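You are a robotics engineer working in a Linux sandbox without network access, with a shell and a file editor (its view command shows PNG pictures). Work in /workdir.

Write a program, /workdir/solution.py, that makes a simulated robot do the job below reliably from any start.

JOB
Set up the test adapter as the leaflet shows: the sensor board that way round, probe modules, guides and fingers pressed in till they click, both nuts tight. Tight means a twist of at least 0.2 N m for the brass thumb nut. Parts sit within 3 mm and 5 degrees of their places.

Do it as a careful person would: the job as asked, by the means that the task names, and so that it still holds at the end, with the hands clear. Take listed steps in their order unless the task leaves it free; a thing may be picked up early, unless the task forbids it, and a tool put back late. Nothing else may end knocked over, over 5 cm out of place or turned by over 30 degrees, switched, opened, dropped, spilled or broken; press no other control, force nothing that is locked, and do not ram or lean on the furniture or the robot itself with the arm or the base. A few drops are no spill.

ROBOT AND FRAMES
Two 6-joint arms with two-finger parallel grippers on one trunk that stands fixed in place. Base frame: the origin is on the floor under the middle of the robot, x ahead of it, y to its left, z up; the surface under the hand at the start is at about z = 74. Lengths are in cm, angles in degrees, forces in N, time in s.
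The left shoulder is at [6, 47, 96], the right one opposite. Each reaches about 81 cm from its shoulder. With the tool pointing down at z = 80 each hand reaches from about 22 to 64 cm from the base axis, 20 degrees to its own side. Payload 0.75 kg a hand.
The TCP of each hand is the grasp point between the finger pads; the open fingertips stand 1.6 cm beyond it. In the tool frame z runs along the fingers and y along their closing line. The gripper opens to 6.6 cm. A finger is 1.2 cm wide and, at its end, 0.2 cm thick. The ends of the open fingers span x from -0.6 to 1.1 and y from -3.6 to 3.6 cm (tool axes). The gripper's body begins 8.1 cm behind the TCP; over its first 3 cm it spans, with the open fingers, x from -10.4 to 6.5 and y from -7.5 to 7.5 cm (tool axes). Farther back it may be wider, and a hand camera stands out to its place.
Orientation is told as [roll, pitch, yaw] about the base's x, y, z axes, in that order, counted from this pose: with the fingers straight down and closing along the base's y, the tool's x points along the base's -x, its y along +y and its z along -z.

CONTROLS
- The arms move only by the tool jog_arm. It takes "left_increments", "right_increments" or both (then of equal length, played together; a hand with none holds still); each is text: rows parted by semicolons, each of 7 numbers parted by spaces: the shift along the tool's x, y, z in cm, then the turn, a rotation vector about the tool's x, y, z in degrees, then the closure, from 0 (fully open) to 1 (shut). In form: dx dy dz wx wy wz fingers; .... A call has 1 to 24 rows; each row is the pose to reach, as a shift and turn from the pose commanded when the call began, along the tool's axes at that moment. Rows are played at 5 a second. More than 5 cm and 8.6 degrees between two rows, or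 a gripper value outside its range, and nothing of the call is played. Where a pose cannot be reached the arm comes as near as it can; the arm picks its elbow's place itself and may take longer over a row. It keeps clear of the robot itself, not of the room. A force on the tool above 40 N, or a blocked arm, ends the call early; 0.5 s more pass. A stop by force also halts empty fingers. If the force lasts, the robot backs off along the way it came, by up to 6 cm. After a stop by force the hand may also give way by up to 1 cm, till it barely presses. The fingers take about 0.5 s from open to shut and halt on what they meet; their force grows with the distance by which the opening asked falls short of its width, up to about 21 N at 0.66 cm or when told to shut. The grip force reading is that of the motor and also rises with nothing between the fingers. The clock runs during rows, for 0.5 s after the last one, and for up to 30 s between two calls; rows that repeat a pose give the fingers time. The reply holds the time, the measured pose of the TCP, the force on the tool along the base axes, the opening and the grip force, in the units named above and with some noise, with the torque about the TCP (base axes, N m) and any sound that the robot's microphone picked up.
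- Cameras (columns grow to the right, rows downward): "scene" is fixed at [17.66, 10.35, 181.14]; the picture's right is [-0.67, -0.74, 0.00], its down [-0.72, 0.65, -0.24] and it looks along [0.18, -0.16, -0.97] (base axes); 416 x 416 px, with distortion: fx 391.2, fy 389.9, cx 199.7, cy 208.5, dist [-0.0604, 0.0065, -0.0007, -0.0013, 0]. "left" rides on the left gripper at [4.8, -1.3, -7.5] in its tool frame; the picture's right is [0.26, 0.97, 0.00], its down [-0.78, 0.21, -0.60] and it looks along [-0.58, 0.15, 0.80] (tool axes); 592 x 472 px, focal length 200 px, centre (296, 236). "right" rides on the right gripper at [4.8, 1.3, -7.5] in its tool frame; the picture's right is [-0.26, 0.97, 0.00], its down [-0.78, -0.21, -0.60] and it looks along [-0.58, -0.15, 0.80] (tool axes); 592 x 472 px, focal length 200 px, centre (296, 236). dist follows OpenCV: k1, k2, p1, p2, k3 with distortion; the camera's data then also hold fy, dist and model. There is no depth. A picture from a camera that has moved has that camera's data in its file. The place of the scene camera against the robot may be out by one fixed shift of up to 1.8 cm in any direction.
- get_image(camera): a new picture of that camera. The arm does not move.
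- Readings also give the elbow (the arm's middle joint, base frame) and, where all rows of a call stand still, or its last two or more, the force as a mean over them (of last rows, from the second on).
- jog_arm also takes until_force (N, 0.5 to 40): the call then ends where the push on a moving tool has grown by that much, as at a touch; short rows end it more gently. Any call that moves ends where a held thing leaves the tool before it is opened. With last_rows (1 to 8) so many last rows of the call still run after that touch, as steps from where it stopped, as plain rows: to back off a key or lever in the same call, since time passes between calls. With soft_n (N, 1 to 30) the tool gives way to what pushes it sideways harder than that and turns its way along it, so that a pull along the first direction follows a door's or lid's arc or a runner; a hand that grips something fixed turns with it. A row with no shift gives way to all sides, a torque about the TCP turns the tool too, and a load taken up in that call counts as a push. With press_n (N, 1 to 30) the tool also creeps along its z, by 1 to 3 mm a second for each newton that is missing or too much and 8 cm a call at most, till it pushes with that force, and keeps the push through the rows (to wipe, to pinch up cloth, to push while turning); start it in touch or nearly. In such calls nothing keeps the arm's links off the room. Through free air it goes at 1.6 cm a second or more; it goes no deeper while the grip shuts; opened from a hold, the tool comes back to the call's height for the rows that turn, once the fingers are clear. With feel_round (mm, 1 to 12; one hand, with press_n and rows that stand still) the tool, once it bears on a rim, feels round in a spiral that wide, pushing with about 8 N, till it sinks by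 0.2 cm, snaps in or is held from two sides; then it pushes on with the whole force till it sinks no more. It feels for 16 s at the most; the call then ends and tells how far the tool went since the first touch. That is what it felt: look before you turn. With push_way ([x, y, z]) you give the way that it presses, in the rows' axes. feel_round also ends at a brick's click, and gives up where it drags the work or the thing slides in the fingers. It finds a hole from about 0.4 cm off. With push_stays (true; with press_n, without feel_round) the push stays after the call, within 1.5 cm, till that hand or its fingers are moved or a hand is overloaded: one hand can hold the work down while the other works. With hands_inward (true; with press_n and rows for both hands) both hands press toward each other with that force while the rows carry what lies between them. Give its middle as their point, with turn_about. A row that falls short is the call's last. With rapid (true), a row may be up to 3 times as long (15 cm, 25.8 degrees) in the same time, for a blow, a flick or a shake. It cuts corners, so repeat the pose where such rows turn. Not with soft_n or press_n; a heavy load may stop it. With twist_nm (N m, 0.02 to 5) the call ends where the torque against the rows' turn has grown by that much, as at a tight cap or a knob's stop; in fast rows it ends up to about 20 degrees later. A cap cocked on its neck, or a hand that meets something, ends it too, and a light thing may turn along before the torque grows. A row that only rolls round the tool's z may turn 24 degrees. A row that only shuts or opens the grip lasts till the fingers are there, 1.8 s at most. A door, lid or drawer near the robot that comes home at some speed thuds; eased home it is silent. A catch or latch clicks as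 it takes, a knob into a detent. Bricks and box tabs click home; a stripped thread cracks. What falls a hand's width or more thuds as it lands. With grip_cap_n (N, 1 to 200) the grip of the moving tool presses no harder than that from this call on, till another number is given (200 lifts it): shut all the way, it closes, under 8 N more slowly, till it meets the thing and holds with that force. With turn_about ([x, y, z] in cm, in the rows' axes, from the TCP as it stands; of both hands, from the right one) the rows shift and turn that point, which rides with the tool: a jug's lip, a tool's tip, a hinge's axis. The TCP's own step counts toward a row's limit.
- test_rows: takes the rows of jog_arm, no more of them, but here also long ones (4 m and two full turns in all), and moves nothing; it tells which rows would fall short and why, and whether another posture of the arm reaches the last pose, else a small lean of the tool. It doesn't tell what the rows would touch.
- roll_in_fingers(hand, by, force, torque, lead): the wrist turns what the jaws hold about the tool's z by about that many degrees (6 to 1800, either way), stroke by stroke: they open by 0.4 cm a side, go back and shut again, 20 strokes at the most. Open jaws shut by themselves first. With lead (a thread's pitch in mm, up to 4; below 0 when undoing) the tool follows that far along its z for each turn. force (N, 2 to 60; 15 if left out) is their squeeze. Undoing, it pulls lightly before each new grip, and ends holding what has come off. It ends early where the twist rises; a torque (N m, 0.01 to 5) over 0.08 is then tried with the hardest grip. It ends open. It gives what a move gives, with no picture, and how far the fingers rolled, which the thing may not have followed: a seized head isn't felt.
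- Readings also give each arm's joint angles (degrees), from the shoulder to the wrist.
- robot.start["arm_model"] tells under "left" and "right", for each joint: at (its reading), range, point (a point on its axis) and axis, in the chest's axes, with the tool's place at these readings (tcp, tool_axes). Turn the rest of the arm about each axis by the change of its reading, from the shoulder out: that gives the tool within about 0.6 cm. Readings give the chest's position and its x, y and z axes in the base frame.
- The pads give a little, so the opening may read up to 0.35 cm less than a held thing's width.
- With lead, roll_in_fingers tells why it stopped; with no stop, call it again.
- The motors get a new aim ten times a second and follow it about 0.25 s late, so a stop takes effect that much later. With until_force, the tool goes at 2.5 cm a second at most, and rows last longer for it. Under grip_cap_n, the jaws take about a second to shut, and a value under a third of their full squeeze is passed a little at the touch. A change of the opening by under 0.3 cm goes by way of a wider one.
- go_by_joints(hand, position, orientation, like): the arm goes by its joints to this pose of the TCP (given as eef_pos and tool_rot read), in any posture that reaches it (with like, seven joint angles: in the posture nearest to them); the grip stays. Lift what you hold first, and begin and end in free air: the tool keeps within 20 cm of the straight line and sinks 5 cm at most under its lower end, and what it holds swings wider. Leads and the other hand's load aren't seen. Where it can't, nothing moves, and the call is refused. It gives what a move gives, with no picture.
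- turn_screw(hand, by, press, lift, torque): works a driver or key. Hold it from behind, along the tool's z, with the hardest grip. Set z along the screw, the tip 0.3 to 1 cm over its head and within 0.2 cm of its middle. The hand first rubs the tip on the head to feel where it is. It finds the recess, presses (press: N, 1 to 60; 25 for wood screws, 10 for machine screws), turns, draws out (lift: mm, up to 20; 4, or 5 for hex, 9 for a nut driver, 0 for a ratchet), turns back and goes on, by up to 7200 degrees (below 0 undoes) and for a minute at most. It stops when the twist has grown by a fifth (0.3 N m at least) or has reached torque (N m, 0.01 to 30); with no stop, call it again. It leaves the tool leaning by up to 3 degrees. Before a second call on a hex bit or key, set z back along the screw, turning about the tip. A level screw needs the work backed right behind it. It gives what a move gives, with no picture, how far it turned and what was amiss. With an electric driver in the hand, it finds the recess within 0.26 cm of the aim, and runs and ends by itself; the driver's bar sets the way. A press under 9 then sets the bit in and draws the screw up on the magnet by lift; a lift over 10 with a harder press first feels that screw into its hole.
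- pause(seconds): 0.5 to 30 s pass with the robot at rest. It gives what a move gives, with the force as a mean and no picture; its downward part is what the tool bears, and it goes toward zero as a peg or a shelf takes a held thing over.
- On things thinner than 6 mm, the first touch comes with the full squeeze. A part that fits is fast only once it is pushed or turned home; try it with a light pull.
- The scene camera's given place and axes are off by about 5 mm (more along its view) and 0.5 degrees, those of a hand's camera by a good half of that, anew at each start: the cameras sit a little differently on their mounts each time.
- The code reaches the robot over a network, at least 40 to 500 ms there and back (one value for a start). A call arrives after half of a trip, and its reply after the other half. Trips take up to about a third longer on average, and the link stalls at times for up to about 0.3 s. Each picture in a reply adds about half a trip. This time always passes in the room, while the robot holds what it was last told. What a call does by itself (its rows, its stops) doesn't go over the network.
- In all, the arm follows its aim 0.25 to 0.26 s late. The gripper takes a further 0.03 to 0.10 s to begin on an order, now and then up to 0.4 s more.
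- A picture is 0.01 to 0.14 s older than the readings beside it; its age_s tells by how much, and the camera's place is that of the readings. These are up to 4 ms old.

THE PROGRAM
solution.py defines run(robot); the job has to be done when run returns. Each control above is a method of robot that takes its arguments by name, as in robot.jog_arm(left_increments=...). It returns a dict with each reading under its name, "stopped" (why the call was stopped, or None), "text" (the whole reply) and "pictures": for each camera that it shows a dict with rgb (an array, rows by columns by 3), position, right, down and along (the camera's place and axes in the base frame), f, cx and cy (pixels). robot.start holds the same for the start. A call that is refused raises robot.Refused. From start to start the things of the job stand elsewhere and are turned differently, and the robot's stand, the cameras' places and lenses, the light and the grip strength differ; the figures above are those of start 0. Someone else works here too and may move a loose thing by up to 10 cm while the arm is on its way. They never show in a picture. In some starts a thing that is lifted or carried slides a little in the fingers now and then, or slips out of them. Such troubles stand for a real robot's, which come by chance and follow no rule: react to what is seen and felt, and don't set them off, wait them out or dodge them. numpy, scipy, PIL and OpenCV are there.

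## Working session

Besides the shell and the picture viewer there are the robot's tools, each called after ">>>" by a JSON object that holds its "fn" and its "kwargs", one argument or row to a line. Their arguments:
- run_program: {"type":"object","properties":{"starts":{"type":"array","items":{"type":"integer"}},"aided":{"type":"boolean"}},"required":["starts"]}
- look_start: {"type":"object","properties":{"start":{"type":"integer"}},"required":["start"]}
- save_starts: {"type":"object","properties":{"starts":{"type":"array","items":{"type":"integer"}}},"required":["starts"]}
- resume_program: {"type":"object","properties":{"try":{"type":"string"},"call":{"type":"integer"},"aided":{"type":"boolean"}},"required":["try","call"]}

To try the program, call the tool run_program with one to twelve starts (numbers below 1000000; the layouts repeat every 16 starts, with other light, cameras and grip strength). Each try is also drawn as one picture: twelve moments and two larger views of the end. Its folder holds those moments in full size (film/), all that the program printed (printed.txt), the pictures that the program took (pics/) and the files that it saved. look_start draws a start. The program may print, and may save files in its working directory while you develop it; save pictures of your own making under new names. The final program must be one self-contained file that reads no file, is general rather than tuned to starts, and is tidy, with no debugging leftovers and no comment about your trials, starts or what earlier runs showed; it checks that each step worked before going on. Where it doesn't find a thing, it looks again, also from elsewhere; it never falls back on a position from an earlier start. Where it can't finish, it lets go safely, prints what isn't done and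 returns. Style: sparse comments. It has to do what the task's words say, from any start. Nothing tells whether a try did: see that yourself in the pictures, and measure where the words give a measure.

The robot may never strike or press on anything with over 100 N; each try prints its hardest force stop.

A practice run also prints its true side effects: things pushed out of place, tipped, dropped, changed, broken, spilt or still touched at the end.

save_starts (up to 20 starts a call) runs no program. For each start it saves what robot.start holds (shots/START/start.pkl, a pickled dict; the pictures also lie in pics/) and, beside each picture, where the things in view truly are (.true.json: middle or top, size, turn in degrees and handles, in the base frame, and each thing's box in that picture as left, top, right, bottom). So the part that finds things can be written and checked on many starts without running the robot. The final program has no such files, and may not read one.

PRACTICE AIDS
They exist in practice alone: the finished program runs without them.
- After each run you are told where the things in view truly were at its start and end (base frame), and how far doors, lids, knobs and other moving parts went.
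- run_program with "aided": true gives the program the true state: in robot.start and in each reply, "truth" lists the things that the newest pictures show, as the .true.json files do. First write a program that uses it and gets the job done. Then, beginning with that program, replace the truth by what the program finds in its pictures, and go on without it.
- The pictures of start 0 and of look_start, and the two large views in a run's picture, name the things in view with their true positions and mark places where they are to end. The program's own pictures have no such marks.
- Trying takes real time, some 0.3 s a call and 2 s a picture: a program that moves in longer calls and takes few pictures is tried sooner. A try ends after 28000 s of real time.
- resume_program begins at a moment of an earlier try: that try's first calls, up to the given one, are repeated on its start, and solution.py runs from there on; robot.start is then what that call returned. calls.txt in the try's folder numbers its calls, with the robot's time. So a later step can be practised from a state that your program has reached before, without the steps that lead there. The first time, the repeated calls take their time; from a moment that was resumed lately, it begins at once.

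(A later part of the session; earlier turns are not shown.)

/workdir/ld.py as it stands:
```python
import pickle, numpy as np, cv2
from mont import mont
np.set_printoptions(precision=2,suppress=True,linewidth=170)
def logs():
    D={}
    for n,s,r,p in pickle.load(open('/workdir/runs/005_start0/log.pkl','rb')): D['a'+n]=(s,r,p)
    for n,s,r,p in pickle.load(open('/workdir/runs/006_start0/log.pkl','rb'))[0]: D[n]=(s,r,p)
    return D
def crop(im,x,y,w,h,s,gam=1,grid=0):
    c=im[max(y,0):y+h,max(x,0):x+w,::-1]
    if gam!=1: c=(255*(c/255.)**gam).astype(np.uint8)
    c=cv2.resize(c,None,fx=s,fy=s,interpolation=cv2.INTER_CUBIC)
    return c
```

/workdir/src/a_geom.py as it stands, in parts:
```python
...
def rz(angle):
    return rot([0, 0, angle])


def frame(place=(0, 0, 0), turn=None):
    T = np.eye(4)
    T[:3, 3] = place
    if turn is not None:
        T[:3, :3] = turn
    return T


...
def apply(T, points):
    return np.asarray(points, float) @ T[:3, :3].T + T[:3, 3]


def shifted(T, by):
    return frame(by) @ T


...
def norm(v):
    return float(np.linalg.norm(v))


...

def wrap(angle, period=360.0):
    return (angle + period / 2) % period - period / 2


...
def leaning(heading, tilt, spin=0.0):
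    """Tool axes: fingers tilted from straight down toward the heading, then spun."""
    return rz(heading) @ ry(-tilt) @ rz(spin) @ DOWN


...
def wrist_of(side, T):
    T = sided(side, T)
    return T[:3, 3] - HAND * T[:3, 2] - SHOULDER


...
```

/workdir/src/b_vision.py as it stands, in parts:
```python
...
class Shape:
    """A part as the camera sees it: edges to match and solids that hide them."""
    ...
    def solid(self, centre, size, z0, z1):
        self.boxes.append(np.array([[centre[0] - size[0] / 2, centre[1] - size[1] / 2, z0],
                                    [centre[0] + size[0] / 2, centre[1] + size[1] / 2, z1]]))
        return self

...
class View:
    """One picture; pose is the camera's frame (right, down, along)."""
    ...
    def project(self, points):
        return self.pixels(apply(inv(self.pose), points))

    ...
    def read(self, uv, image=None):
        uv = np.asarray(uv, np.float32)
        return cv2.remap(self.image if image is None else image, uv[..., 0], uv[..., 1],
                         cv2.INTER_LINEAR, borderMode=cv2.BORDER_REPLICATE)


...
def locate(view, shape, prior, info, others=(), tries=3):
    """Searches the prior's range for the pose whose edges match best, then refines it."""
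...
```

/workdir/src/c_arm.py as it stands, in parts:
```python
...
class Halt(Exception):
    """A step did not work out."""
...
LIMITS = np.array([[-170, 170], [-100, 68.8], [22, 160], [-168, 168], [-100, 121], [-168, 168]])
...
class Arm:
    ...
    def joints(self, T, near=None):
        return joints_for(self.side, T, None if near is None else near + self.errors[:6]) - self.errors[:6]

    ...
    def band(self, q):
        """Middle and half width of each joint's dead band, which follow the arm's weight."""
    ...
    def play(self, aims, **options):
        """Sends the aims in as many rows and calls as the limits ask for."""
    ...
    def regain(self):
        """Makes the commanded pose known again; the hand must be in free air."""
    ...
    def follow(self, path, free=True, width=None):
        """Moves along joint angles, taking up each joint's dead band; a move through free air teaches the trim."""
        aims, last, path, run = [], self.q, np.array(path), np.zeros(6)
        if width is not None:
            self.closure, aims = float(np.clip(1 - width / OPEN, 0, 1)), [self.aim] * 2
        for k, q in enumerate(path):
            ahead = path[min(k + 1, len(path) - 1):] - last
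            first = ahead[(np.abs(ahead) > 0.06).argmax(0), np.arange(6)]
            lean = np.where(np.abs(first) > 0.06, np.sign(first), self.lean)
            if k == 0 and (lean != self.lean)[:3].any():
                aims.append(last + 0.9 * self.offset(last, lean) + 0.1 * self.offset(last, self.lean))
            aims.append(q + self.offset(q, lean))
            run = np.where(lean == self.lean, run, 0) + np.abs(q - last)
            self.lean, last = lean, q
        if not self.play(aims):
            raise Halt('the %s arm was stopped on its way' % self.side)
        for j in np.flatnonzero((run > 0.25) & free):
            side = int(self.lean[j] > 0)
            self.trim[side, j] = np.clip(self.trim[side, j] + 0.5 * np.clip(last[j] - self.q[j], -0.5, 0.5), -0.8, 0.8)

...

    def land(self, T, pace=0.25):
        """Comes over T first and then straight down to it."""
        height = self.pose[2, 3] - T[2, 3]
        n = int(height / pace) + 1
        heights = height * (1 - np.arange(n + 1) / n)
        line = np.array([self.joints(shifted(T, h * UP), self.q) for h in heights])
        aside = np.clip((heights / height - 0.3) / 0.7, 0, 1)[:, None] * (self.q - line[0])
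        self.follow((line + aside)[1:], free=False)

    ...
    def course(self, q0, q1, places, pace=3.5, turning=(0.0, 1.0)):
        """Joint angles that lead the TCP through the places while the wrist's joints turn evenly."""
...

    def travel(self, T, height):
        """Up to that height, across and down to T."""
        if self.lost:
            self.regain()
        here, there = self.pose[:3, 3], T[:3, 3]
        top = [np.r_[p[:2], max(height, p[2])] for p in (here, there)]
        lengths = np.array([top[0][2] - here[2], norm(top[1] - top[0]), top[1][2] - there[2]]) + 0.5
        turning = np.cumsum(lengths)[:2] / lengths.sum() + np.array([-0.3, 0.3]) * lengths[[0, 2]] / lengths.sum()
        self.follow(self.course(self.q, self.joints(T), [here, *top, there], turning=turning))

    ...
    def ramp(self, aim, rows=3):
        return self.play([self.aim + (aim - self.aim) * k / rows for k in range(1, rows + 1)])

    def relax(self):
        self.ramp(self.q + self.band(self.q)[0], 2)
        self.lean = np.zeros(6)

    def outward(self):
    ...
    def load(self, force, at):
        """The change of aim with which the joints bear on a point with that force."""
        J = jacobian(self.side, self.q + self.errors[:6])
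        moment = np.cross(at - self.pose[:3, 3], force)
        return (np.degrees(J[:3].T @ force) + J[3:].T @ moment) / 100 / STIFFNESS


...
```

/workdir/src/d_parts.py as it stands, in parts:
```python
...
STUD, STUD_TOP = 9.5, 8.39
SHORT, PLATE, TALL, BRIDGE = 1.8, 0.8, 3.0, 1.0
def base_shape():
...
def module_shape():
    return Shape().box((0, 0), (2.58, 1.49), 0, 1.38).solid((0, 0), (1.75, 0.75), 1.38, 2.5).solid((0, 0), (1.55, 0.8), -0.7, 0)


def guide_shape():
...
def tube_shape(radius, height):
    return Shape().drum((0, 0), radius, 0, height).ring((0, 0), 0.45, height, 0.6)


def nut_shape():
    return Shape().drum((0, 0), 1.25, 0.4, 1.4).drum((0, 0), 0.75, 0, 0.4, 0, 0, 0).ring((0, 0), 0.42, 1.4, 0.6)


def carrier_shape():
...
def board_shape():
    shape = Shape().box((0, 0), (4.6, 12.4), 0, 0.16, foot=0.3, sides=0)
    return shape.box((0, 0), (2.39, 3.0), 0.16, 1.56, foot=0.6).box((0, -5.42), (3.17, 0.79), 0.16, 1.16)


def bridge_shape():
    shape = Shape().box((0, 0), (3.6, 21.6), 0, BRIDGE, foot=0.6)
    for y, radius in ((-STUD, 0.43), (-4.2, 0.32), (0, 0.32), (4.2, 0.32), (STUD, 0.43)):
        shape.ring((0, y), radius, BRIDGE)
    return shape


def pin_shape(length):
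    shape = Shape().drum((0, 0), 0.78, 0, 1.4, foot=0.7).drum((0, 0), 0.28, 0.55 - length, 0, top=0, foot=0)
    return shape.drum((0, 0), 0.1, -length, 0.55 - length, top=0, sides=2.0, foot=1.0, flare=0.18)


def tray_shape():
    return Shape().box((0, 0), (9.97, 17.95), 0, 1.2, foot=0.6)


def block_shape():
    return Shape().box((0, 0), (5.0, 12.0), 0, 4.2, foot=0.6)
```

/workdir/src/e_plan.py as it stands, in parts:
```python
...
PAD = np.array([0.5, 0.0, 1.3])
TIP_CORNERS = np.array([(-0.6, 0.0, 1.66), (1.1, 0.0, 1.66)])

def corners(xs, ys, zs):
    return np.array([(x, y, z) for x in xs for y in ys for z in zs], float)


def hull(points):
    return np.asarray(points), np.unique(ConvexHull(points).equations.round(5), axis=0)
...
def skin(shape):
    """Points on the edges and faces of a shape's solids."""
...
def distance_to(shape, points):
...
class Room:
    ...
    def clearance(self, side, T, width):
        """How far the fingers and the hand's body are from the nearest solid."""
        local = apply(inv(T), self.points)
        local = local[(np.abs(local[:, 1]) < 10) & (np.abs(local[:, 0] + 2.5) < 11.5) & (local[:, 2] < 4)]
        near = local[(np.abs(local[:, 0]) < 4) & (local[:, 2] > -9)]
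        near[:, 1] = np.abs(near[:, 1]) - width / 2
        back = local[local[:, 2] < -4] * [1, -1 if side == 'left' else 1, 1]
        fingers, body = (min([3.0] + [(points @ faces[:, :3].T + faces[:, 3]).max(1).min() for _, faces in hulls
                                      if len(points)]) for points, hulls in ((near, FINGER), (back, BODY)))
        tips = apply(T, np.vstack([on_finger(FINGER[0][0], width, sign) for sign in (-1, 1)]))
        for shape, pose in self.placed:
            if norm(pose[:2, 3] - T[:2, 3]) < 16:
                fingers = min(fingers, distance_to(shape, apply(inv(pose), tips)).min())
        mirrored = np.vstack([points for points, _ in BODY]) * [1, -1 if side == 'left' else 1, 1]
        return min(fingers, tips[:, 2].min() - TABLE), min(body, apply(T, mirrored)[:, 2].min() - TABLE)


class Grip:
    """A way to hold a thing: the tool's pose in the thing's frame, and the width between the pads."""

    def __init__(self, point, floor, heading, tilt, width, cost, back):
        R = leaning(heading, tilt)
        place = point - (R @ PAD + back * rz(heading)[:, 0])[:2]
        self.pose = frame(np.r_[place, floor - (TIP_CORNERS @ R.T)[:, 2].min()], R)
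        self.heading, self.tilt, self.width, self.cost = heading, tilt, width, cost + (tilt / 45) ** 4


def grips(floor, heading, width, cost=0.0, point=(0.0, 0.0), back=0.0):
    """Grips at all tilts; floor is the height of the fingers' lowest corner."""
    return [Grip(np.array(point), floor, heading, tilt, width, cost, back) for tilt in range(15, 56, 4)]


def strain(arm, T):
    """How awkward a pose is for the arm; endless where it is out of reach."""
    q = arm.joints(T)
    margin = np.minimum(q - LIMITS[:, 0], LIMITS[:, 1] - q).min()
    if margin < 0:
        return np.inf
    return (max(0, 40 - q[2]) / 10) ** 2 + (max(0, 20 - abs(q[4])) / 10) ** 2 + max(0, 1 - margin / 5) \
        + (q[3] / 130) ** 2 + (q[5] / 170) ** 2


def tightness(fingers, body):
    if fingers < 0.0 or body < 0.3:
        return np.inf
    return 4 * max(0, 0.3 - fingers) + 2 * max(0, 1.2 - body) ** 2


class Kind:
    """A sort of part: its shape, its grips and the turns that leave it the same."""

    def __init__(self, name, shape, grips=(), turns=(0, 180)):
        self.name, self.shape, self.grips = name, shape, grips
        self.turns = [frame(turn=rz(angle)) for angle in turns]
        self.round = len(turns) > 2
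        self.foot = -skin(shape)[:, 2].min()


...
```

View /workdir/v/a.png

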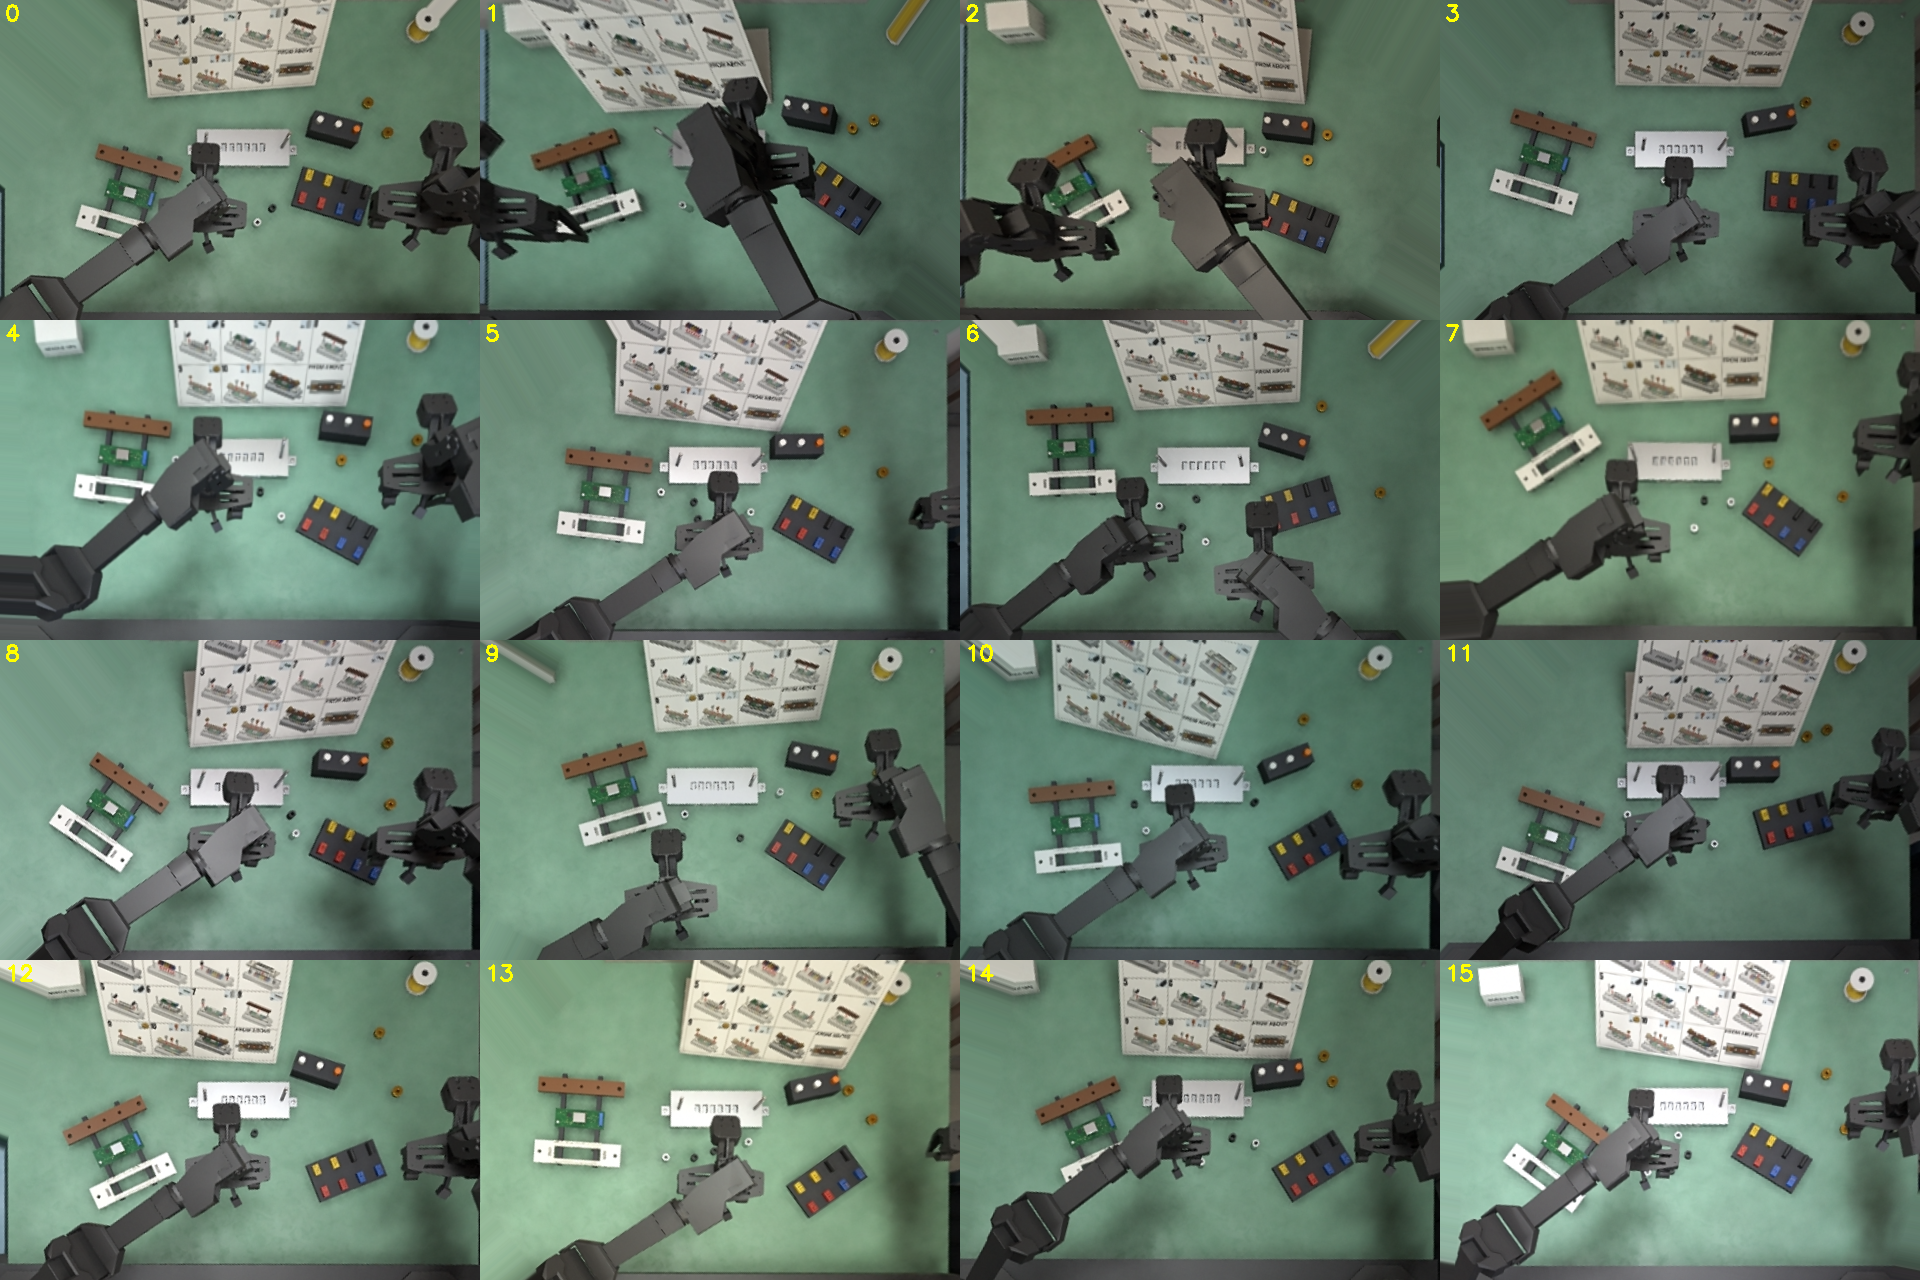

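```bash
cd /workdir
cat > t20.py <<'EOF'
from dev import *
import pickle,json,collections
def tone(rgb):
    L=np.log(rgb.astype(np.float32)+8); px=L[::4,::4].reshape(-1,3)
    g=px[(px[:,1]>px[:,0]+.12)&(px[:,1]>px[:,2]-.02)&(px[:,1]>3.9)]; mat=np.median(g,0)
    D=L-mat; return np.dstack([D[...,0]-D[...,1],D[...,2]-D[...,1],D.mean(2)]),np.exp(mat)-8
S=collections.defaultdict(list)
for s in range(16):
    st=pickle.load(open('shots/%d/start.pkl'%s,'rb'))
    for cam in ('scene','left','right'):
        F,mat=tone(st['pictures'][cam]['rgb'][:,:,:3])
        if s<4: print(cam,mat,end=' ')
        d=json.load(open('shots/%d/pics/000_%s.true.json'%(s,cam))); d=d if isinstance(d,list) else d['things']
        for t in d:
            if 'box' not in t: continue
            l,tp,r,b=t['box']; P=F[max(tp,0):b+1,max(l,0):r+1].reshape(-1,3)
            if len(P)<20: continue
            P=P[np.hypot(P[:,0],P[:,1])>.17]
            n=t['name']
            if len(P)<8: continue
            if 'module' in n or 'nut' in n or 'bar' in n: P=P[np.hypot(P[:,0]-.35,P[:,1]-.17)>.25]
            if 'carrier' in n or 'silver' in n: P=P[P[:,2]>.1]
            if 'green' in n: P=P[(P[:,0]<0)]
            if len(P)>5: S[n,cam=='scene'].append(np.median(P,0))
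print()
for k in sorted(S): A=np.array(S[k]); print(k,len(A),np.median(A,0),np.percentile(A,10,0),np.percentile(A,90,0))
EOF
python3 t20.py
```

```text
scene [100. 128. 106.] left [133. 170. 141.] right [118. 151. 125.] scene [ 80. 106.  90.] left [123. 175. 156.] right [117. 148. 125.] scene [ 91. 114.  93.] left [ 96. 127. 107.] right [117.  156.5 139. ] scene [ 83. 108.  92.] left [ 94. 123. 105.] right [116. 147. 124.] 
('black board guide', False) 61 [ 0.23  0.16 -0.94] [ 0.21  0.15 -1.18] [ 0.25  0.19 -0.53]
('black board guide', True) 31 [ 0.23  0.17 -0.81] [ 0.21  0.15 -1.08] [ 0.24  0.18 -0.66]
('blue probe module', False) 54 [-0.01  0.61 -0.43] [-0.21  0.43 -1.06] [0.08 0.71 0.08]
('blue probe module', True) 32 [ 0.03  0.53 -0.47] [-0.01  0.49 -0.76] [ 0.08  0.56 -0.26]
('brass thumb nut', False) 19 [ 0.38 -0.52 -0.45] [ 0.31 -0.65 -0.66] [ 0.44 -0.42 -0.36]
('brass thumb nut', True) 16 [ 0.38 -0.54 -0.51] [ 0.33 -0.59 -0.71] [ 0.4  -0.46 -0.28]
('brown bridge bar', False) 22 [ 0.58 -0.2  -0.44] [ 0.56 -0.23 -0.53] [ 0.6  -0.18 -0.37]
('brown bridge bar', True) 16 [ 0.51 -0.12 -0.32] [ 0.49 -0.19 -0.38] [ 0.55 -0.09 -0.24]
('green sensor board', False) 21 [-0.31 -0.16 -0.63] [-0.43 -0.22 -0.8 ] [-0.22  0.17 -0.56]
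('green sensor board', True) 16 [-0.29 -0.2  -0.51] [-0.33 -0.22 -0.58] [-0.22 -0.15 -0.44]
('red probe module', False) 63 [ 0.98  0.06 -0.53] [ 0.73  0.01 -0.97] [1.24 0.12 0.02]
('red probe module', True) 30 [ 0.87  0.08 -0.32] [ 0.77  0.07 -0.6 ] [ 0.97  0.1  -0.22]
('short black sleeve', False) 53 [ 0.19  0.13 -0.92] [ 0.17  0.11 -1.18] [ 0.21  0.15 -0.64]
('short black sleeve', True) 10 [ 0.17  0.11 -0.67] [-0.13 -0.01 -1.38] [ 0.23  0.12 -0.5 ]
('tall silver sleeve', False) 52 [0.23 0.12 0.41] [0.2  0.1  0.23] [0.27 0.16 0.58]
('tall silver sleeve', True) 23 [0.21 0.12 0.54] [0.18 0.1  0.42] [0.22 0.15 0.63]
('white board carrier', False) 24 [0.25 0.12 0.54] [0.22 0.11 0.45] [0.27 0.15 0.63]
('white board carrier', True) 16 [0.24 0.12 0.62] [0.23 0.11 0.51] [0.26 0.13 0.69]
('yellow probe module', False) 58 [ 0.38 -0.6  -0.26] [ 0.28 -0.97 -0.82] [ 0.42 -0.36  0.14]
('yellow probe module', True) 32 [ 0.37 -0.5  -0.16] [ 0.34 -0.55 -0.36] [ 0.39 -0.41 -0.03]
```

```bash
cd /workdir && cat > src/b_wcolour.py <<'EOF'


# ----------------------------------------------------- colour-based vision
# Colours are told against the green mat, which takes out the light and the camera's cast.

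HUES = {'red': (-6, 0.35), 'brown': (-43, 0.25), 'orange': (-42, 0.6), 'yellow': (-79, 0.38), 'green': (-149, 0.48),
        'blue': (117, 0.26)}


def step_up(value, low, high):
    return np.clip((value - low) / (high - low), 0, 1)


def shade(view, colour):
    """How much each pixel looks like that colour."""
    if not hasattr(view, 'tones'):
        log = np.log(view.image + 8)
        some = log[::4, ::4].reshape(-1, 3)
        green = (some[:, 1] > some[:, 0] + 0.12) & (some[:, 1] > some[:, 2] - 0.02) & (some[:, 1] > 3.9)
        log -= np.median(some[green], 0) if green.sum() > 50 else np.log([112, 145, 122]).astype(np.float32)
        view.tones, view.shades = (log[..., 0] - log[..., 1], log[..., 2] - log[..., 1], log.mean(2)), {}
    if colour not in view.shades:
        red, blue, light = view.tones
        depth = np.hypot(red - 0.23, blue - 0.14)
        if colour in HUES:
            hue, least = HUES[colour]
            off = wrap(np.degrees(np.arctan2(blue - 0.14, red - 0.23)) - hue)
            likeness = step_up(depth, 0.7 * least, 1.2 * least) * step_up(np.abs(off), 30, 15)
        elif colour == 'mat':
            likeness = step_up(np.hypot(red, blue), 0.17, 0.1) * step_up(light, -0.9, -0.65)
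        elif colour == 'black':
            likeness = step_up(light, -0.3, -0.6) * step_up(depth, 0.3, 0.18)
        else:
            likeness = step_up(light, *((0.0, 0.25) if colour == 'white' else (-0.75, -0.5))) * step_up(depth, 0.21, 0.13)
        view.shades[colour] = np.where(view.free > 0, likeness, 0.3).astype(np.float32)
    return view.shades[colour]


def tint(view, colour, points):
    """The mean likeness to a colour at the points (last but one axis)."""
    uv = view.project(points)
    flat = uv.reshape(-1, uv.shape[-2], 2)
    found = [view.read(part, shade(view, colour)) for part in np.array_split(flat, len(flat) // 30000 + 1)]
    return np.vstack(found).mean(1).reshape(uv.shape[:-2])


def patch(centre, size, z, count=(3, 3)):
    xs, ys = (c + s * ((np.arange(n) + 0.5) / n - 0.5) for c, s, n in zip(centre, size, count))
    return corners(xs, ys, (z,))


def rim(centre, size, z, count=16):
    turn = (np.arange(count) + 0.5) * 2 * np.pi / count
    way = np.c_[np.cos(turn), np.sin(turn)]
    return np.c_[centre + way / np.abs(way).max(1)[:, None] * size / 2, np.full(count, z)]


def likeness(view, spots, places, turn):
    """How well a pattern of coloured spots, turned like that, fits at each of the places."""
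    total = 0.0
    for colour, points, weight in spots:
        found = tint(view, colour, places[:, None] + points @ turn.T)
        total = total + (weight * found if weight > 0 else -weight * (1 - found))
    return total / sum(abs(weight) for _, _, weight in spots)


def hunt(view, spots, area, z, yaws, count=1):
    """The poses in an area (middle, half size) at which a pattern fits best, with their scores."""
    colour, points, _ = spots[0]
    size = np.ptp(points[:, :2], axis=0).max()
    pitch = float(np.clip(size / 7, 0.35, 1.2))
    places = corners(*(np.arange(c - h, c + h + 1e-6, pitch) for c, h in zip(*area)), (z,))
    places = places[tint(view, colour, places[:, None] + np.vstack([points[::3] @ rz(a).T for a in (0, 60, 120)])) > 0.2]
    if not len(places):
        return []
    scores = np.array([likeness(view, spots, places, rz(yaw)) for yaw in yaws])
    found, around = [], corners((-1, 0, 1), (-1, 0, 1), (0,))
    while len(found) < count and scores.max() > 0.35:
        i, k = np.unravel_index(scores.argmax(), scores.shape)
        place, yaw, turn = places[k], yaws[i], np.ptp(yaws[:2]) / 2
        for scale in (0.6, 0.4, 0.25, 0.15):
            near, turns = place + around * pitch * scale, yaw + turn * scale * np.array([0, -2, 2])
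            tried = np.array([likeness(view, spots, near, rz(a)) for a in turns])
            i, k = np.unravel_index(tried.argmax(), tried.shape)
            place, yaw = near[k], turns[i]
        found.append((float(tried.max()), frame(place, rz(yaw))))
        scores[:, np.linalg.norm(places - place, axis=1) < max(1.6, size / 2)] = 0
    return found
EOF
python3 - <<'EOF'
s=open('/workdir/src/e_plan.py').read()
c='''def corners(xs, ys, zs):
    return np.array([(x, y, z) for x in xs for y in ys for z in zs], float)


'''
s=s.replace(c,''); open('/workdir/src/e_plan.py','w').write(s)
s=open('/workdir/src/a_geom.py').read()
s=s.replace('def wrap(',c+'def wrap('); open('/workdir/src/a_geom.py','w').write(s)
EOF
cat > t21.py <<'EOF'
from dev import *
import pickle,json,time
O=np.zeros(2)
def flat(colour,size,z,count,margin=1.6): return [(colour,patch(O,size,z,count),2.0),('mat',rim(O,np.add(size,margin),z/2,24),1.0)]
SP={'base':(flat('white',(9,23),0,(4,10),2.5),76.2,range(-90,90,6)),
'tray':([('black',np.vstack([patch(O,(.1,18),1.2,(1,8)),patch(O,(10,14.4),1.2,(4,3))]),2.0),('mat',rim(O,np.array((11.6,19.6)),.6,24),1.0),('black',corners((-2.9,2.9),(-7.2,-2.4,2.4,7.2),(2.3,)),-.5)],74,range(-90,90,6)),
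'block':([('black',np.vstack([patch((i*1.8,0),(.1,12),3.6,(1,7)) for i in(-1,1)]+[patch(O,(.1,9),4.2,(1,2))]),2.0),('mat',rim(O,np.array((8.,15)),2,20),1.0),('black',corners((0,),(-4.5,0,4.5),(5.5,)),-.7)],74,range(-90,90,8)),
'carrier':([('white',np.vstack([patch((0,i*8.3),(5.6,5),.8,(3,3)) for i in(-1,1)]+[patch((i*2.2,0),(.1,12),.8,(1,5)) for i in (-1,1)]),2.0),('mat',rim(O,np.array((7.2,23.2)),.4,24),1.0),('white',patch(O,(1.5,10),.4,(1,5)),-.7)],75.2,range(-90,90,6)),
'board':([('green',np.vstack([patch((0,3.8),(4.6,4.4),.16,(3,3)),patch((0,-3.1),(4.6,2.6),.16,(3,2))]),2.0),('green',rim(O,np.array((6.2,14)),0),-1.0),('white',patch(O,(2,2.6),1.5,(2,2)),.7),('blue',patch((0,-5.4),(3,.1),1,(3,1)),.7)],75.2,range(-180,180,10)),
'bar':(flat('brown',(3.6,21.6),1,(2,12)),75.2,range(-90,90,5)),
'short':([('black',patch(O,(1.5,1.5),1.3),2),('mat',rim(O,np.array((3.4,3.4)),.9,12),1.5)],74,[0]),
'tall':([('white',rim(O,np.array((1,1.)),3,8),2),('white',rim(O,np.array((3.2,3.2)),3,12),-1),('mat',rim(O,np.array((4,4.)),1.5,12),1)],74,[0]),
'nut':([('yellow',patch(O,(2.2,2.2),1.1),2),('mat',rim(O,np.array((4,4.)),.7,12),1.5)],74,[0])}
ims=[]
for s in range(16):
    st=pickle.load(open('shots/%d/start.pkl'%s,'rb')); v=View(st['pictures']['scene']); t=time.time(); out=''
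    X,Y=np.meshgrid(np.arange(85,25,-.25),np.arange(50,-60,-.25),indexing='ij')
    im=v.read(v.project(np.stack([X,Y,X*0+75],-1)),v.rgb)[:,:,::-1].copy()
    for n,(sp,z,yaws) in SP.items():
        F=hunt(v,sp,((53,-5),(27,52)),z,list(yaws),3 if len(yaws)==1 else 2)
        out+=' %s '%n+'/'.join('%.0f'%(100*sc) for sc,T in F)
        for sc,T in F[:2 if len(yaws)==1 else 1]:
            if sc>.55:
                for p in apply(T,sp[0][1]): cv2.circle(im,(int((50-p[1])*4),int((85-p[0])*4)),1,(255,0,255) if n!='tall' else (0,0,255),-1)
    print(s,'%.1fs'%(time.time()-t),out); ims.append(im)
cv2.imwrite('v/a.png',np.vstack([np.hstack(ims[k:k+4]) for k in range(0,16,4)]))
EOF
python3 t21.py
```

```text
0 0.9s  base 86/78 tray 92/78 block 98/82 carrier 70/68 board 95/49 bar 87/56 short 96/82/84 tall 90/92/87 nut 100/100/77
1 0.9s  base 78/76 tray 83/82 block 94/82 carrier 76/69 board 79/45 bar 94/61 short 82/79/77 tall 93/87/86 nut 100/99/77
2 0.9s  base 76/68 tray 80/79 block 100/87 carrier 69/72 board 86/46 bar 61/58 short 89/83/82 tall 99/88/84 nut 100/100/74
3 0.9s  base 90/72 tray 92/77 block 100/84 carrier 99/69 board 96/45 bar 97/61 short 96/89/85 tall 91/91/88 nut 99/99/75
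4 0.8s  base 77/71 tray 88/81 block 94/81 carrier 78/69 board 86/47 bar 97/59 short 87/84/84 tall 100/88/85 nut 100/95/77
5 0.8s  base 89/75 tray 95/77 block 99/84 carrier 98/73 board 86/45 bar 97/59 short 92/83/83 tall 99/90/88 nut 99/99/75
6 0.9s  base 98/78 tray 73/71 block 94/76 carrier 96/72 board 91/48 bar 98/64 short 86/84/82 tall 100/95/87 nut 100/100/61
7 0.8s  base 90/75 tray 89/78 block 96/78 carrier 96/68 board 78/47 bar 92/50 short 95/88/85 tall 100/100/83 nut 99/100/77
8 0.9s  base 76/76 tray 94/85 block 99/80 carrier 99/72 board 93/49 bar 97/46 short 94/92/90 tall 98/90/88 nut 99/98/76
9 0.8s  base 97/77 tray 94/78 block 100/86 carrier 98/72 board 92/49 bar 97/64 short 88/84/82 tall 95/88/88 nut 99/75/69
10 0.8s  base 86/74 tray 95/75 block 100/82 carrier 98/71 board 92/47 bar 97/63 short 90/84/82 tall 98/86/86 nut 98/99/74
11 0.8s  base 75/77 tray 95/78 block 95/85 carrier 73/73 board 56/42 bar 93/40 short 95/90/83 tall 97/92/90 nut 99/92/75
12 0.8s  base 89/77 tray 89/73 block 97/84 carrier 99/73 board 88/44 bar 96/37 short 93/85/85 tall 89/89/87 nut 99/99/70
13 0.7s  base 90/75 tray 96/74 block 96/82 carrier 99/71 board 92/48 bar 98/65 short 86/86/81 tall 99/97/87 nut 99/93/68
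14 0.8s  base 75/72 tray 94/79 block 96/86 carrier 70/67 board 95/48 bar 97/62 short 90/87/87 tall 94/84/82 nut 99/99/72
15 0.7s  base 85/76 tray 89/77 block 93/79 carrier 69/68 board 81/47 bar 76 short 86/83/85 tall 87/86/86 nut 99/78/76
```

View /workdir/v/a.png

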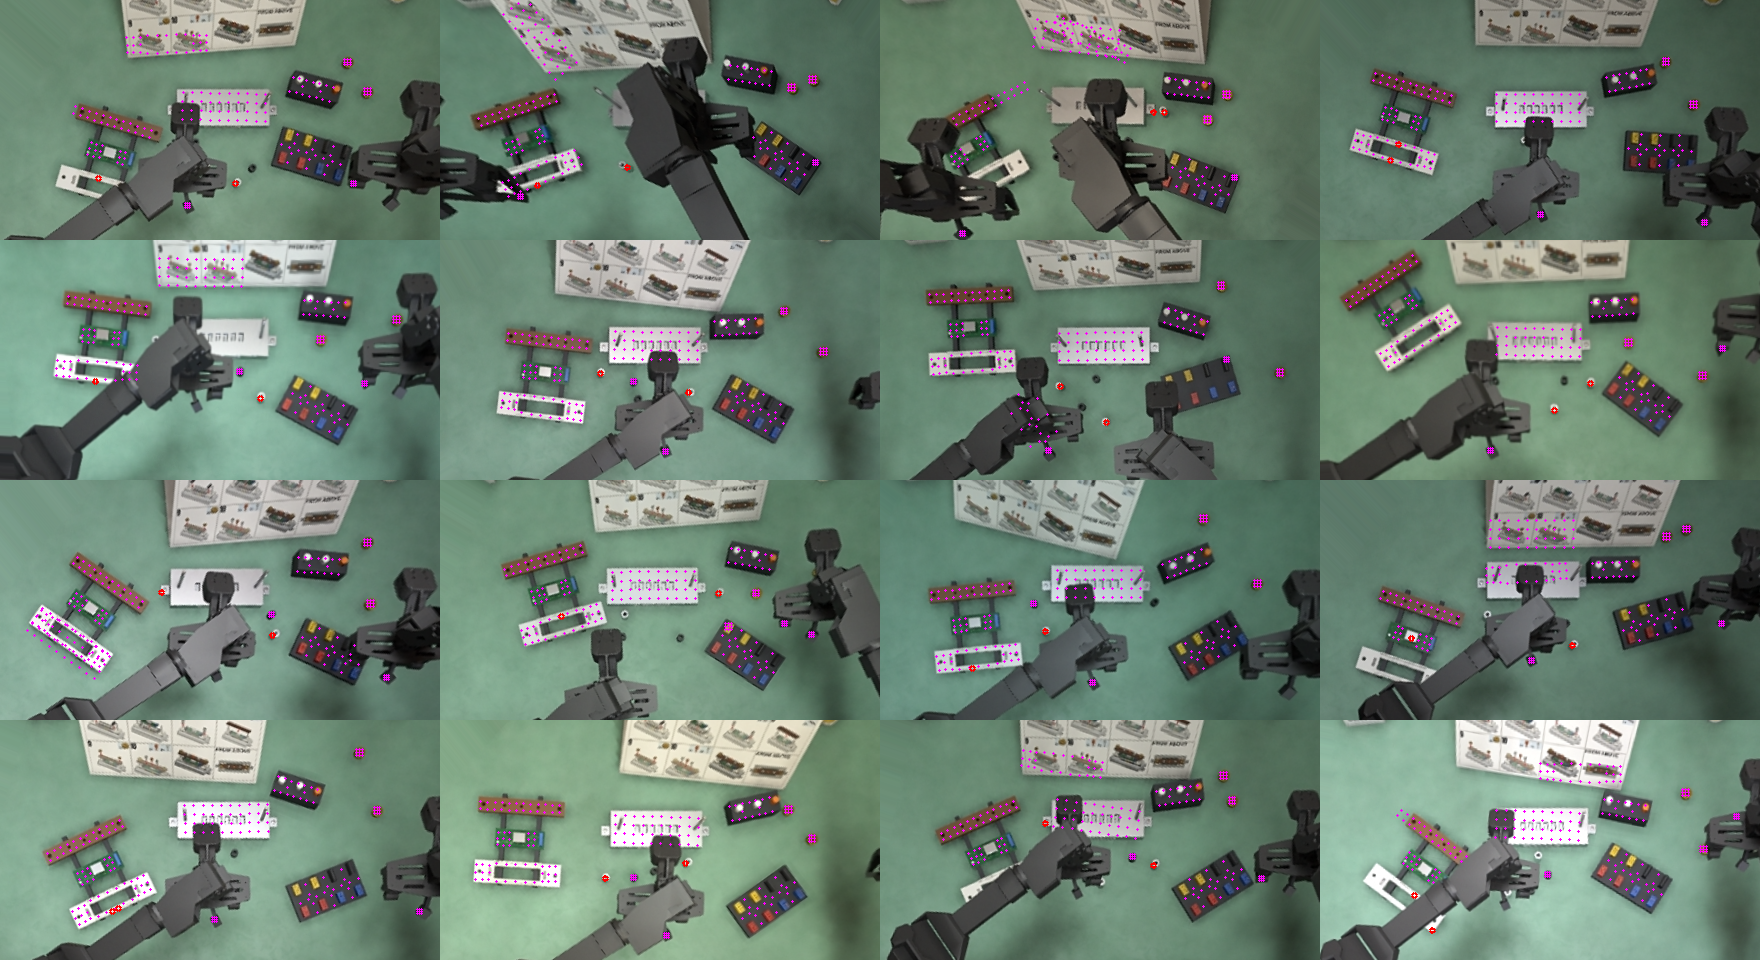

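```bash
cd /workdir && cp -r src src_old && python3 - <<'EOF'
s=open('src/e_plan.py').read()
s=s[:s.index('class Grip:')]
s=s.replace('''        return min(fingers, tips[:, 2].min() - TABLE), min(body, apply(T, mirrored)[:, 2].min() - TABLE)
''','''        return min(fingers, tips[:, 2].min() - TABLE), min(body, apply(T, mirrored)[:, 2].min() - TABLE)

    def distance(self, shape, T):
        """How far a shape at that pose is from the nearest solid."""
        near = self.points[np.abs(self.points - T[:3, 3]).max(1) < np.abs(skin(shape)).max() * 1.5 + 5]
        return min(5.0, distance_to(shape, apply(inv(T), near)).min()) if len(near) else 5.0
''')
s+='''class Grip:
    """A way to hold a thing: the tool's pose in the thing's frame, and the width between the pads."""

    def __init__(self, point, floor, heading, tilt, width, cost, back):
        R = leaning(heading, tilt)
        place = point - (R @ PAD + back * rz(heading)[:, 0])[:2]
        self.pose = frame(np.r_[place, floor - (TIP_CORNERS @ R.T)[:, 2].min()], R)
        self.heading, self.tilt, self.width, self.cost = heading, tilt, width, cost + (tilt / 45) ** 4


def grips(floor, heading, width, cost=0.0, point=(0.0, 0.0), back=0.0, tilts=range(15, 56, 4)):
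    """Grips at all tilts; floor is the height of the fingers' lowest corner."""
    return [Grip(np.array(point), floor, heading, tilt, width, cost, back) for tilt in tilts]


def strain(arm, T):
    """How awkward a pose is for the arm; endless where it is out of reach."""
    if not 20 < norm(wrist_of(arm.side, T)) < 62.5:
        return np.inf
    q = arm.joints(T)
    margin = np.minimum(q - LIMITS[:, 0], LIMITS[:, 1] - q).min()
    if margin < 0:
        return np.inf
    return (max(0, 40 - q[2]) / 10) ** 2 + (max(0, 20 - abs(q[4])) / 10) ** 2 + max(0, 1 - margin / 5) \\
        + (q[3] / 130) ** 2 + (q[5] / 170) ** 2


def tightness(fingers, body):
    if fingers < -0.1 or body < 0.3:
        return np.inf
    return 4 * max(0, 0.3 - fingers) + 15 * max(0, -fingers) + 2 * max(0, 1.2 - body) ** 2


def stance(arm, kind, pose, grip, room, spare, rise, bound=np.inf):
    """The cheapest tool pose for this grip on a thing at that pose, with its cost."""
    poses = [pose @ turn @ grip.pose for turn in kind.turns]
    best = bound, None
    for cost, T in sorted(((strain(arm, T), T) for T in poses), key=lambda option: option[0]):
        if cost >= best[0]:
            break
        cost = max(cost, strain(arm, shifted(T, rise * UP)))
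        cost += tightness(*room.clearance(arm.side, T, grip.width + spare)) if cost < best[0] else 0
        best = (cost, T) if cost < best[0] else best
    return best if best[1] is not None else (np.inf, None)


# --------------------------------------------------------- kinds and their seats

class Rest:
    """A way for a thing to lie; pose leads from a level frame on its support to the thing's own."""

    def __init__(self, pose, spots, grips, span, steady=True):
        self.pose, self.spots, self.grips, self.span, self.steady = pose, spots, grips, span, steady


class Kind:
    """A sort of part: its shape, the turns that leave it the same, and the ways it can lie, upright first."""

    def __init__(self, name, shape, spots, grips=(), turns=(0, 180), steady=True):
        self.name, self.shape, self.turns = name, shape, [frame(turn=rz(angle)) for angle in turns]
        self.round, self.foot = len(turns) > 2, -skin(shape)[:, 2].min()
        span = 0 if self.round else 360 // len(turns)
        self.rests = [Rest(frame(self.foot * UP), [(colour, points + self.foot * UP, weight)
                                                   for colour, points, weight in spots], grips, span, steady)]

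    def fallen(self, colour, size, turns):
        """Adds the ways in which a small part of that body size may lie after a fall."""
        for turn in turns:
            middle = turn @ (0, 0, size[2] / 2)
            pose = frame(np.r_[-middle[:2], -(skin(self.shape) @ turn.T)[:, 2].min()], turn)
            extent, height = np.abs(turn @ size), middle[2] + pose[2, 3]
            inverted, own = turn[2, 2] < -0.5, []
            for heading in (0, 90, 180, 270):
                along = abs(rz(heading)[:, 1] @ turn[:, 2]) > 0.5
                if not along or np.ptp(skin(self.shape)[:, 2]) < size[2] + 0.1:
                    own += grips(max(0.12, height - 0.8), heading, abs(rz(heading)[:, 1] @ extent * 1.0), 1.0 * along,
                                 tilts=range(-43, 56, 7))
            for grip in own:
                grip.pose = inv(pose) @ grip.pose
            self.rests.append(Rest(pose, blob(colour, extent[:2], height), own,
                                   0 if inverted and self.round else 180 if inverted else 360, not inverted))
        return self


class Thing:
    """A part on the table; astray tells that it isn't where pose says."""

    def __init__(self, kind, pose, holder=None):
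        self.kind, self.pose, self.holder, self.rest = kind, pose, holder, kind.rests[0]
        self.astray = self.done = False


def blob(colour, size, z):
    """The coloured spots of a small part."""
    around = rim((0, 0), np.add(size, 1.7), z)
    return [(colour, patch((0, 0), np.multiply(size, 0.85), z), 2.0), (colour, around, -1.0), ('mat', around, 0.5)]


def slab(colour, size, z, inner=None):
    """The coloured spots of a large part."""
    inner = patch((0, 0), size, z, (3, 10)) if inner is None else inner
    return [(colour, inner, 2.0), ('mat', rim((0, 0), np.add(size, 2.2), z / 2, 24), 1.0)]


ROUND = range(-180, 180, 12)
ON_SIDE, ON_END, INVERTED = rx(90), ry(90), rx(180)
POCKETS = corners((-2.9, 2.9), (7.2, 2.4, -2.4, -7.2), (1.2,))
STANDS = corners((0,), (4.5, 0, -4.5), (4.2,))

LEAFLET = Kind('leaflet', leaflet_shape(), [
    ('white', patch((2.5, 0), (3, 40), 0, (3, 16)), 2.0), ('mat', patch((-1.2, 0), (0, 40), 0, (1, 16)), 1.5),
    ('mat', corners((1.0,), (-24, -23, 23, 24), (0,)), 0.7)], turns=(0,))
BASE = Kind('base', base_shape(), slab('white', (9, 23), 2.3))
BASE.rests[0].spots = slab('white', (9, 23), 2.3)
TRAY = Kind('tray', tray_shape(), slab('black', (10, 18), 1.2, np.vstack([
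    patch((0, 0), (0, 18), 1.2, (1, 8)), patch((0, 0), (10, 14.4), 1.2, (4, 3))])))
STAND = Kind('finger stand', block_shape(), slab('black', (5.8, 12.8), 4.0, corners((-1.8, 1.8), range(-5, 6, 2), (3.6,)))
             + [('black', STANDS + 1.3 * UP, -0.4)])
CARRIER = Kind('carrier', carrier_shape(), slab('white', (5.6, 21.6), PLATE, np.vstack([
    corners((-1.9, 0, 1.9), (-10, -8.3, -6.6, 6.6, 8.3, 10), (PLATE,)), corners((-2.2, 2.2), range(-4, 5, 2), (PLATE,))]))
    + [('white', patch((0, 0), (0, 10), 0.4, (1, 5)), -0.7)],
    grips(0.1, 0, 5.04, point=(0, 8.28)) + grips(0.1, 0, 5.04, point=(0, -8.28)))
BOARD = Kind('sensor board', board_shape(), [
    ('green', corners((-1.5, 0, 1.5), (-3.7, -2.5, 2.3, 3.8, 5.3), (0.16,)), 2.0),
    ('green', rim((0, 0), np.array([6.2, 14]), 0), -1.0), ('white', patch((0, 0), (2, 2.6), 1.5, (2, 2)), 0.5),
    ('blue', patch((0, -5.4), (3, 0), 1, (3, 1)), 1.0)],
    sum((grips(0.4, heading + half, width, cost) for half in (0, 180)
         for heading, width, cost in ((0, 3.0, 0), (90, 2.4, 0), (38.6, 3.84, 0.5), (-38.6, 3.84, 0.5))), []), (0,))
BAR = Kind('bar', bridge_shape(), slab('brown', (3.6, 21.6), BRIDGE),
           sum((grips(0.1, 90, 3.6, 0.3 * s, (0, -s)) for s in (0, 2, 3, 4, 6)), []))
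MODULE_GRIPS = grips(0.3, 60, 2.98, back=0.35) + grips(0.3, -60, 2.98, back=0.35) \\
    + grips(0.85, 0, 1.5, 1.0, back=0.4) + grips(0.85, 90, 2.6, 0.5, back=0.4)
RED, BLUE, YELLOW = (Kind(colour + ' probe module', module_shape(), blob(colour, (2.6, 1.5), 0.7), MODULE_GRIPS)
                     .fallen(colour, (2.6, 1.5, 1.4), (ON_SIDE, ON_END, INVERTED)) for colour in ('red', 'blue', 'yellow'))
GUIDE = Kind('guide', guide_shape(), blob('black', (3.2, 1.2), 0.7), grips(0.15, 0, 1.2) + grips(0.2, 90, 3.2)
             + grips(0.15, 69.6, 3.39, 0.5) + grips(0.15, -69.6, 3.39, 0.5)).fallen('black', (3.2, 1.2, 1.2), (ON_SIDE, ON_END))
SHORT_SLEEVE = Kind('short sleeve', tube_shape(0.82, SHORT), blob('black', (1.6, 1.6), 0.9), grips(0.4, 0, 1.64),
                    ROUND).fallen('black', (1.64, 1.64, SHORT), (ON_SIDE,))
TALL_SLEEVE = Kind('tall sleeve', tube_shape(0.82, TALL), [
    ('white', rim((0, 0), np.ones(2), TALL, 8), 2.0), ('white', rim((0, 0), np.full(2, 3.2), TALL), -1.0),
    ('mat', rim((0, 0), np.full(2, 4.4), 1.5), 0.5)], grips(1.3, 0, 1.64), ROUND).fallen('grey', (1.64, 1.64, TALL), (ON_SIDE,))
NUT = Kind('nut', nut_shape(), blob('yellow', (2.3, 2.3), 0.9), grips(0.3, 0, 2.5), ROUND) \\
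    .fallen('yellow', (2.5, 2.5, 1.4), (ON_SIDE, INVERTED))
WHITE_PIN, ORANGE_PIN = (Kind(name + ' finger', pin_shape(length), blob(colour, (1.5, 1.5), 0.9), grips(0.25, 0, 1.6), ROUND, False)
                         .fallen(colour, (1.6, 1.6, 1.4), (ON_SIDE, INVERTED))
                         for name, colour, length in (('white', 'grey', 3.8), ('orange', 'orange', 2.4)))


class Seat:
    """A part's place on the base plate.

    The part may first touch at entry above it, is led down by reach from there, and is in its hole once it
    has sunk by depth. The fingers need room down to release above the seat.
    """

    def __init__(self, kind, y, z, way, entry, reach, depth, release=0.0, host=None):
        self.kind, self.pose, self.way, self.host = kind, frame((0, y, z)), way, host
        self.entry, self.reach, self.depth, self.release = entry, reach, depth, release
        self.thing = None


def leaflet_steps():
    deck, top = SHORT + PLATE, SHORT + PLATE + TALL + BRIDGE
    return [
        [Seat(kind, (2.5 - k) * 1.9, 0, 'click', 0.7, 0.1, 0.22, 0.4)
         for k, kind in enumerate((RED, BLUE, YELLOW, YELLOW, RED, BLUE))],
        [Seat(SHORT_SLEEVE, y, 0, 'thread_on', STUD_TOP, 0.6, 0.35, 0.1) for y in (-STUD, STUD)],
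        [Seat(CARRIER, 0, SHORT, 'span', STUD_TOP - SHORT, 0.5, 0.3, 0.3)],
        [Seat(GUIDE, y, deck, 'click', 0.6, 0.1, 0.22, host=CARRIER) for y in (-6.84, 6.84)],
        [Seat(BOARD, 0, deck, 'lay', 1.6, 1.65, 1.35, host=CARRIER)],
        [Seat(TALL_SLEEVE, y, deck, 'thread_on', STUD_TOP - deck, 0.6, 0.35, 0.1) for y in (-STUD, STUD)],
        [Seat(BAR, 0, top - BRIDGE, 'span', STUD_TOP - top + BRIDGE, 0.5, 0.3, 0.3)],
        [Seat(NUT, y, top, 'screw', STUD_TOP - top, 0.6, 0.3, 0.8) for y in (-STUD, STUD)],
        [Seat(kind, y, top, 'click', kind.foot, 0.6, 0.4, host=BAR)
         for kind, y in ((WHITE_PIN, 4.2), (ORANGE_PIN, 0), (WHITE_PIN, -4.2))]]
'''
s=s.replace('''BASE = Kind('base', base_shape(), slab('white', (9, 23), 2.3))
BASE.rests[0].spots = slab('white', (9, 23), 2.3)
''','''BASE = Kind('base', base_shape(), [('white', patch((0, 0), (9, 23), 0, (4, 10)), 2.0),
                                   ('mat', rim((0, 0), np.array([11.5, 25.5]), -1, 24), 1.5)])
''').replace("abs(rz(heading)[:, 1] @ extent * 1.0)","np.abs(rz(heading)[:, 1]) @ extent")
open('src/e_plan.py','w').write(s)
s=open('src/d_parts.py').read()
s=s.replace('-2.3','-2.22').replace('-2.22, 0.385','-2.3, 0.385')
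s+='''

def leaflet_shape():
    shape = Shape()
    for k in range(3):
        shape.solid((0.4 + 3.5 * k, 0), (0.6, 42), 7 * k, 7 * k + 7)
    return shape
'''
open('src/d_parts.py','w').write(s)
s=open('src/c_arm.py').read()
s=s.replace('''    def travel(self, T, height):
        """Up to that height, across and down to T."""
        if self.lost:
            self.regain()
        here, there''','''    def way(self, T, height):
        """Joint angles that lead up to that height, across and down to T."""
        here, there''').replace("        self.follow(self.course(self.q, self.joints(T), [here, *top, there], turning=turning))","        return self.course(self.q, self.joints(T), [here, *top, there], turning=turning)")
s=s.replace("def land(self, T, pace=0.25):","def land(self, T, pace=0.25, free=False):").replace("self.follow((line + aside)[1:], free=False)","self.follow((line + aside)[1:], free)")
s=s.replace("height = self.pose[2, 3] - T[2, 3]\n","height = max(self.pose[2, 3] - T[2, 3], 0.1)\n")
s=s.replace('''        aims, last, path, run = [], self.q''','''        if self.lost:
            self.regain()
        aims, last, path, run = [], self.q''')
s=s.replace('''        return self.play([self.aim + (aim - self.aim) * k / rows for k in range(1, rows + 1)])

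    def relax(self):
        self.ramp(self.q + self.band(self.q)[0], 2)
        self.lean = np.zeros(6)
''','''        if not self.play([self.aim + (aim - self.aim) * k / rows for k in range(1, rows + 1)]):
            raise Halt('the %s arm was stopped while it pushed' % self.side)

    def clicked(self):
        return self.sounds.rfind('snap') > self.sounds.rfind('pop')
''')
open('src/c_arm.py','w').write(s)
EOF
grep -n "2.22" src/d_parts.py
```

```text
11:    shape = Shape().box((0, 0), (8.99, 22.92), -2.22, 0, foot=0, sides=0.4)
16:        shape.box((0, i * 12.57), (2.39, 2.22), -2.22, -1.73, foot=0, sides=0)
```

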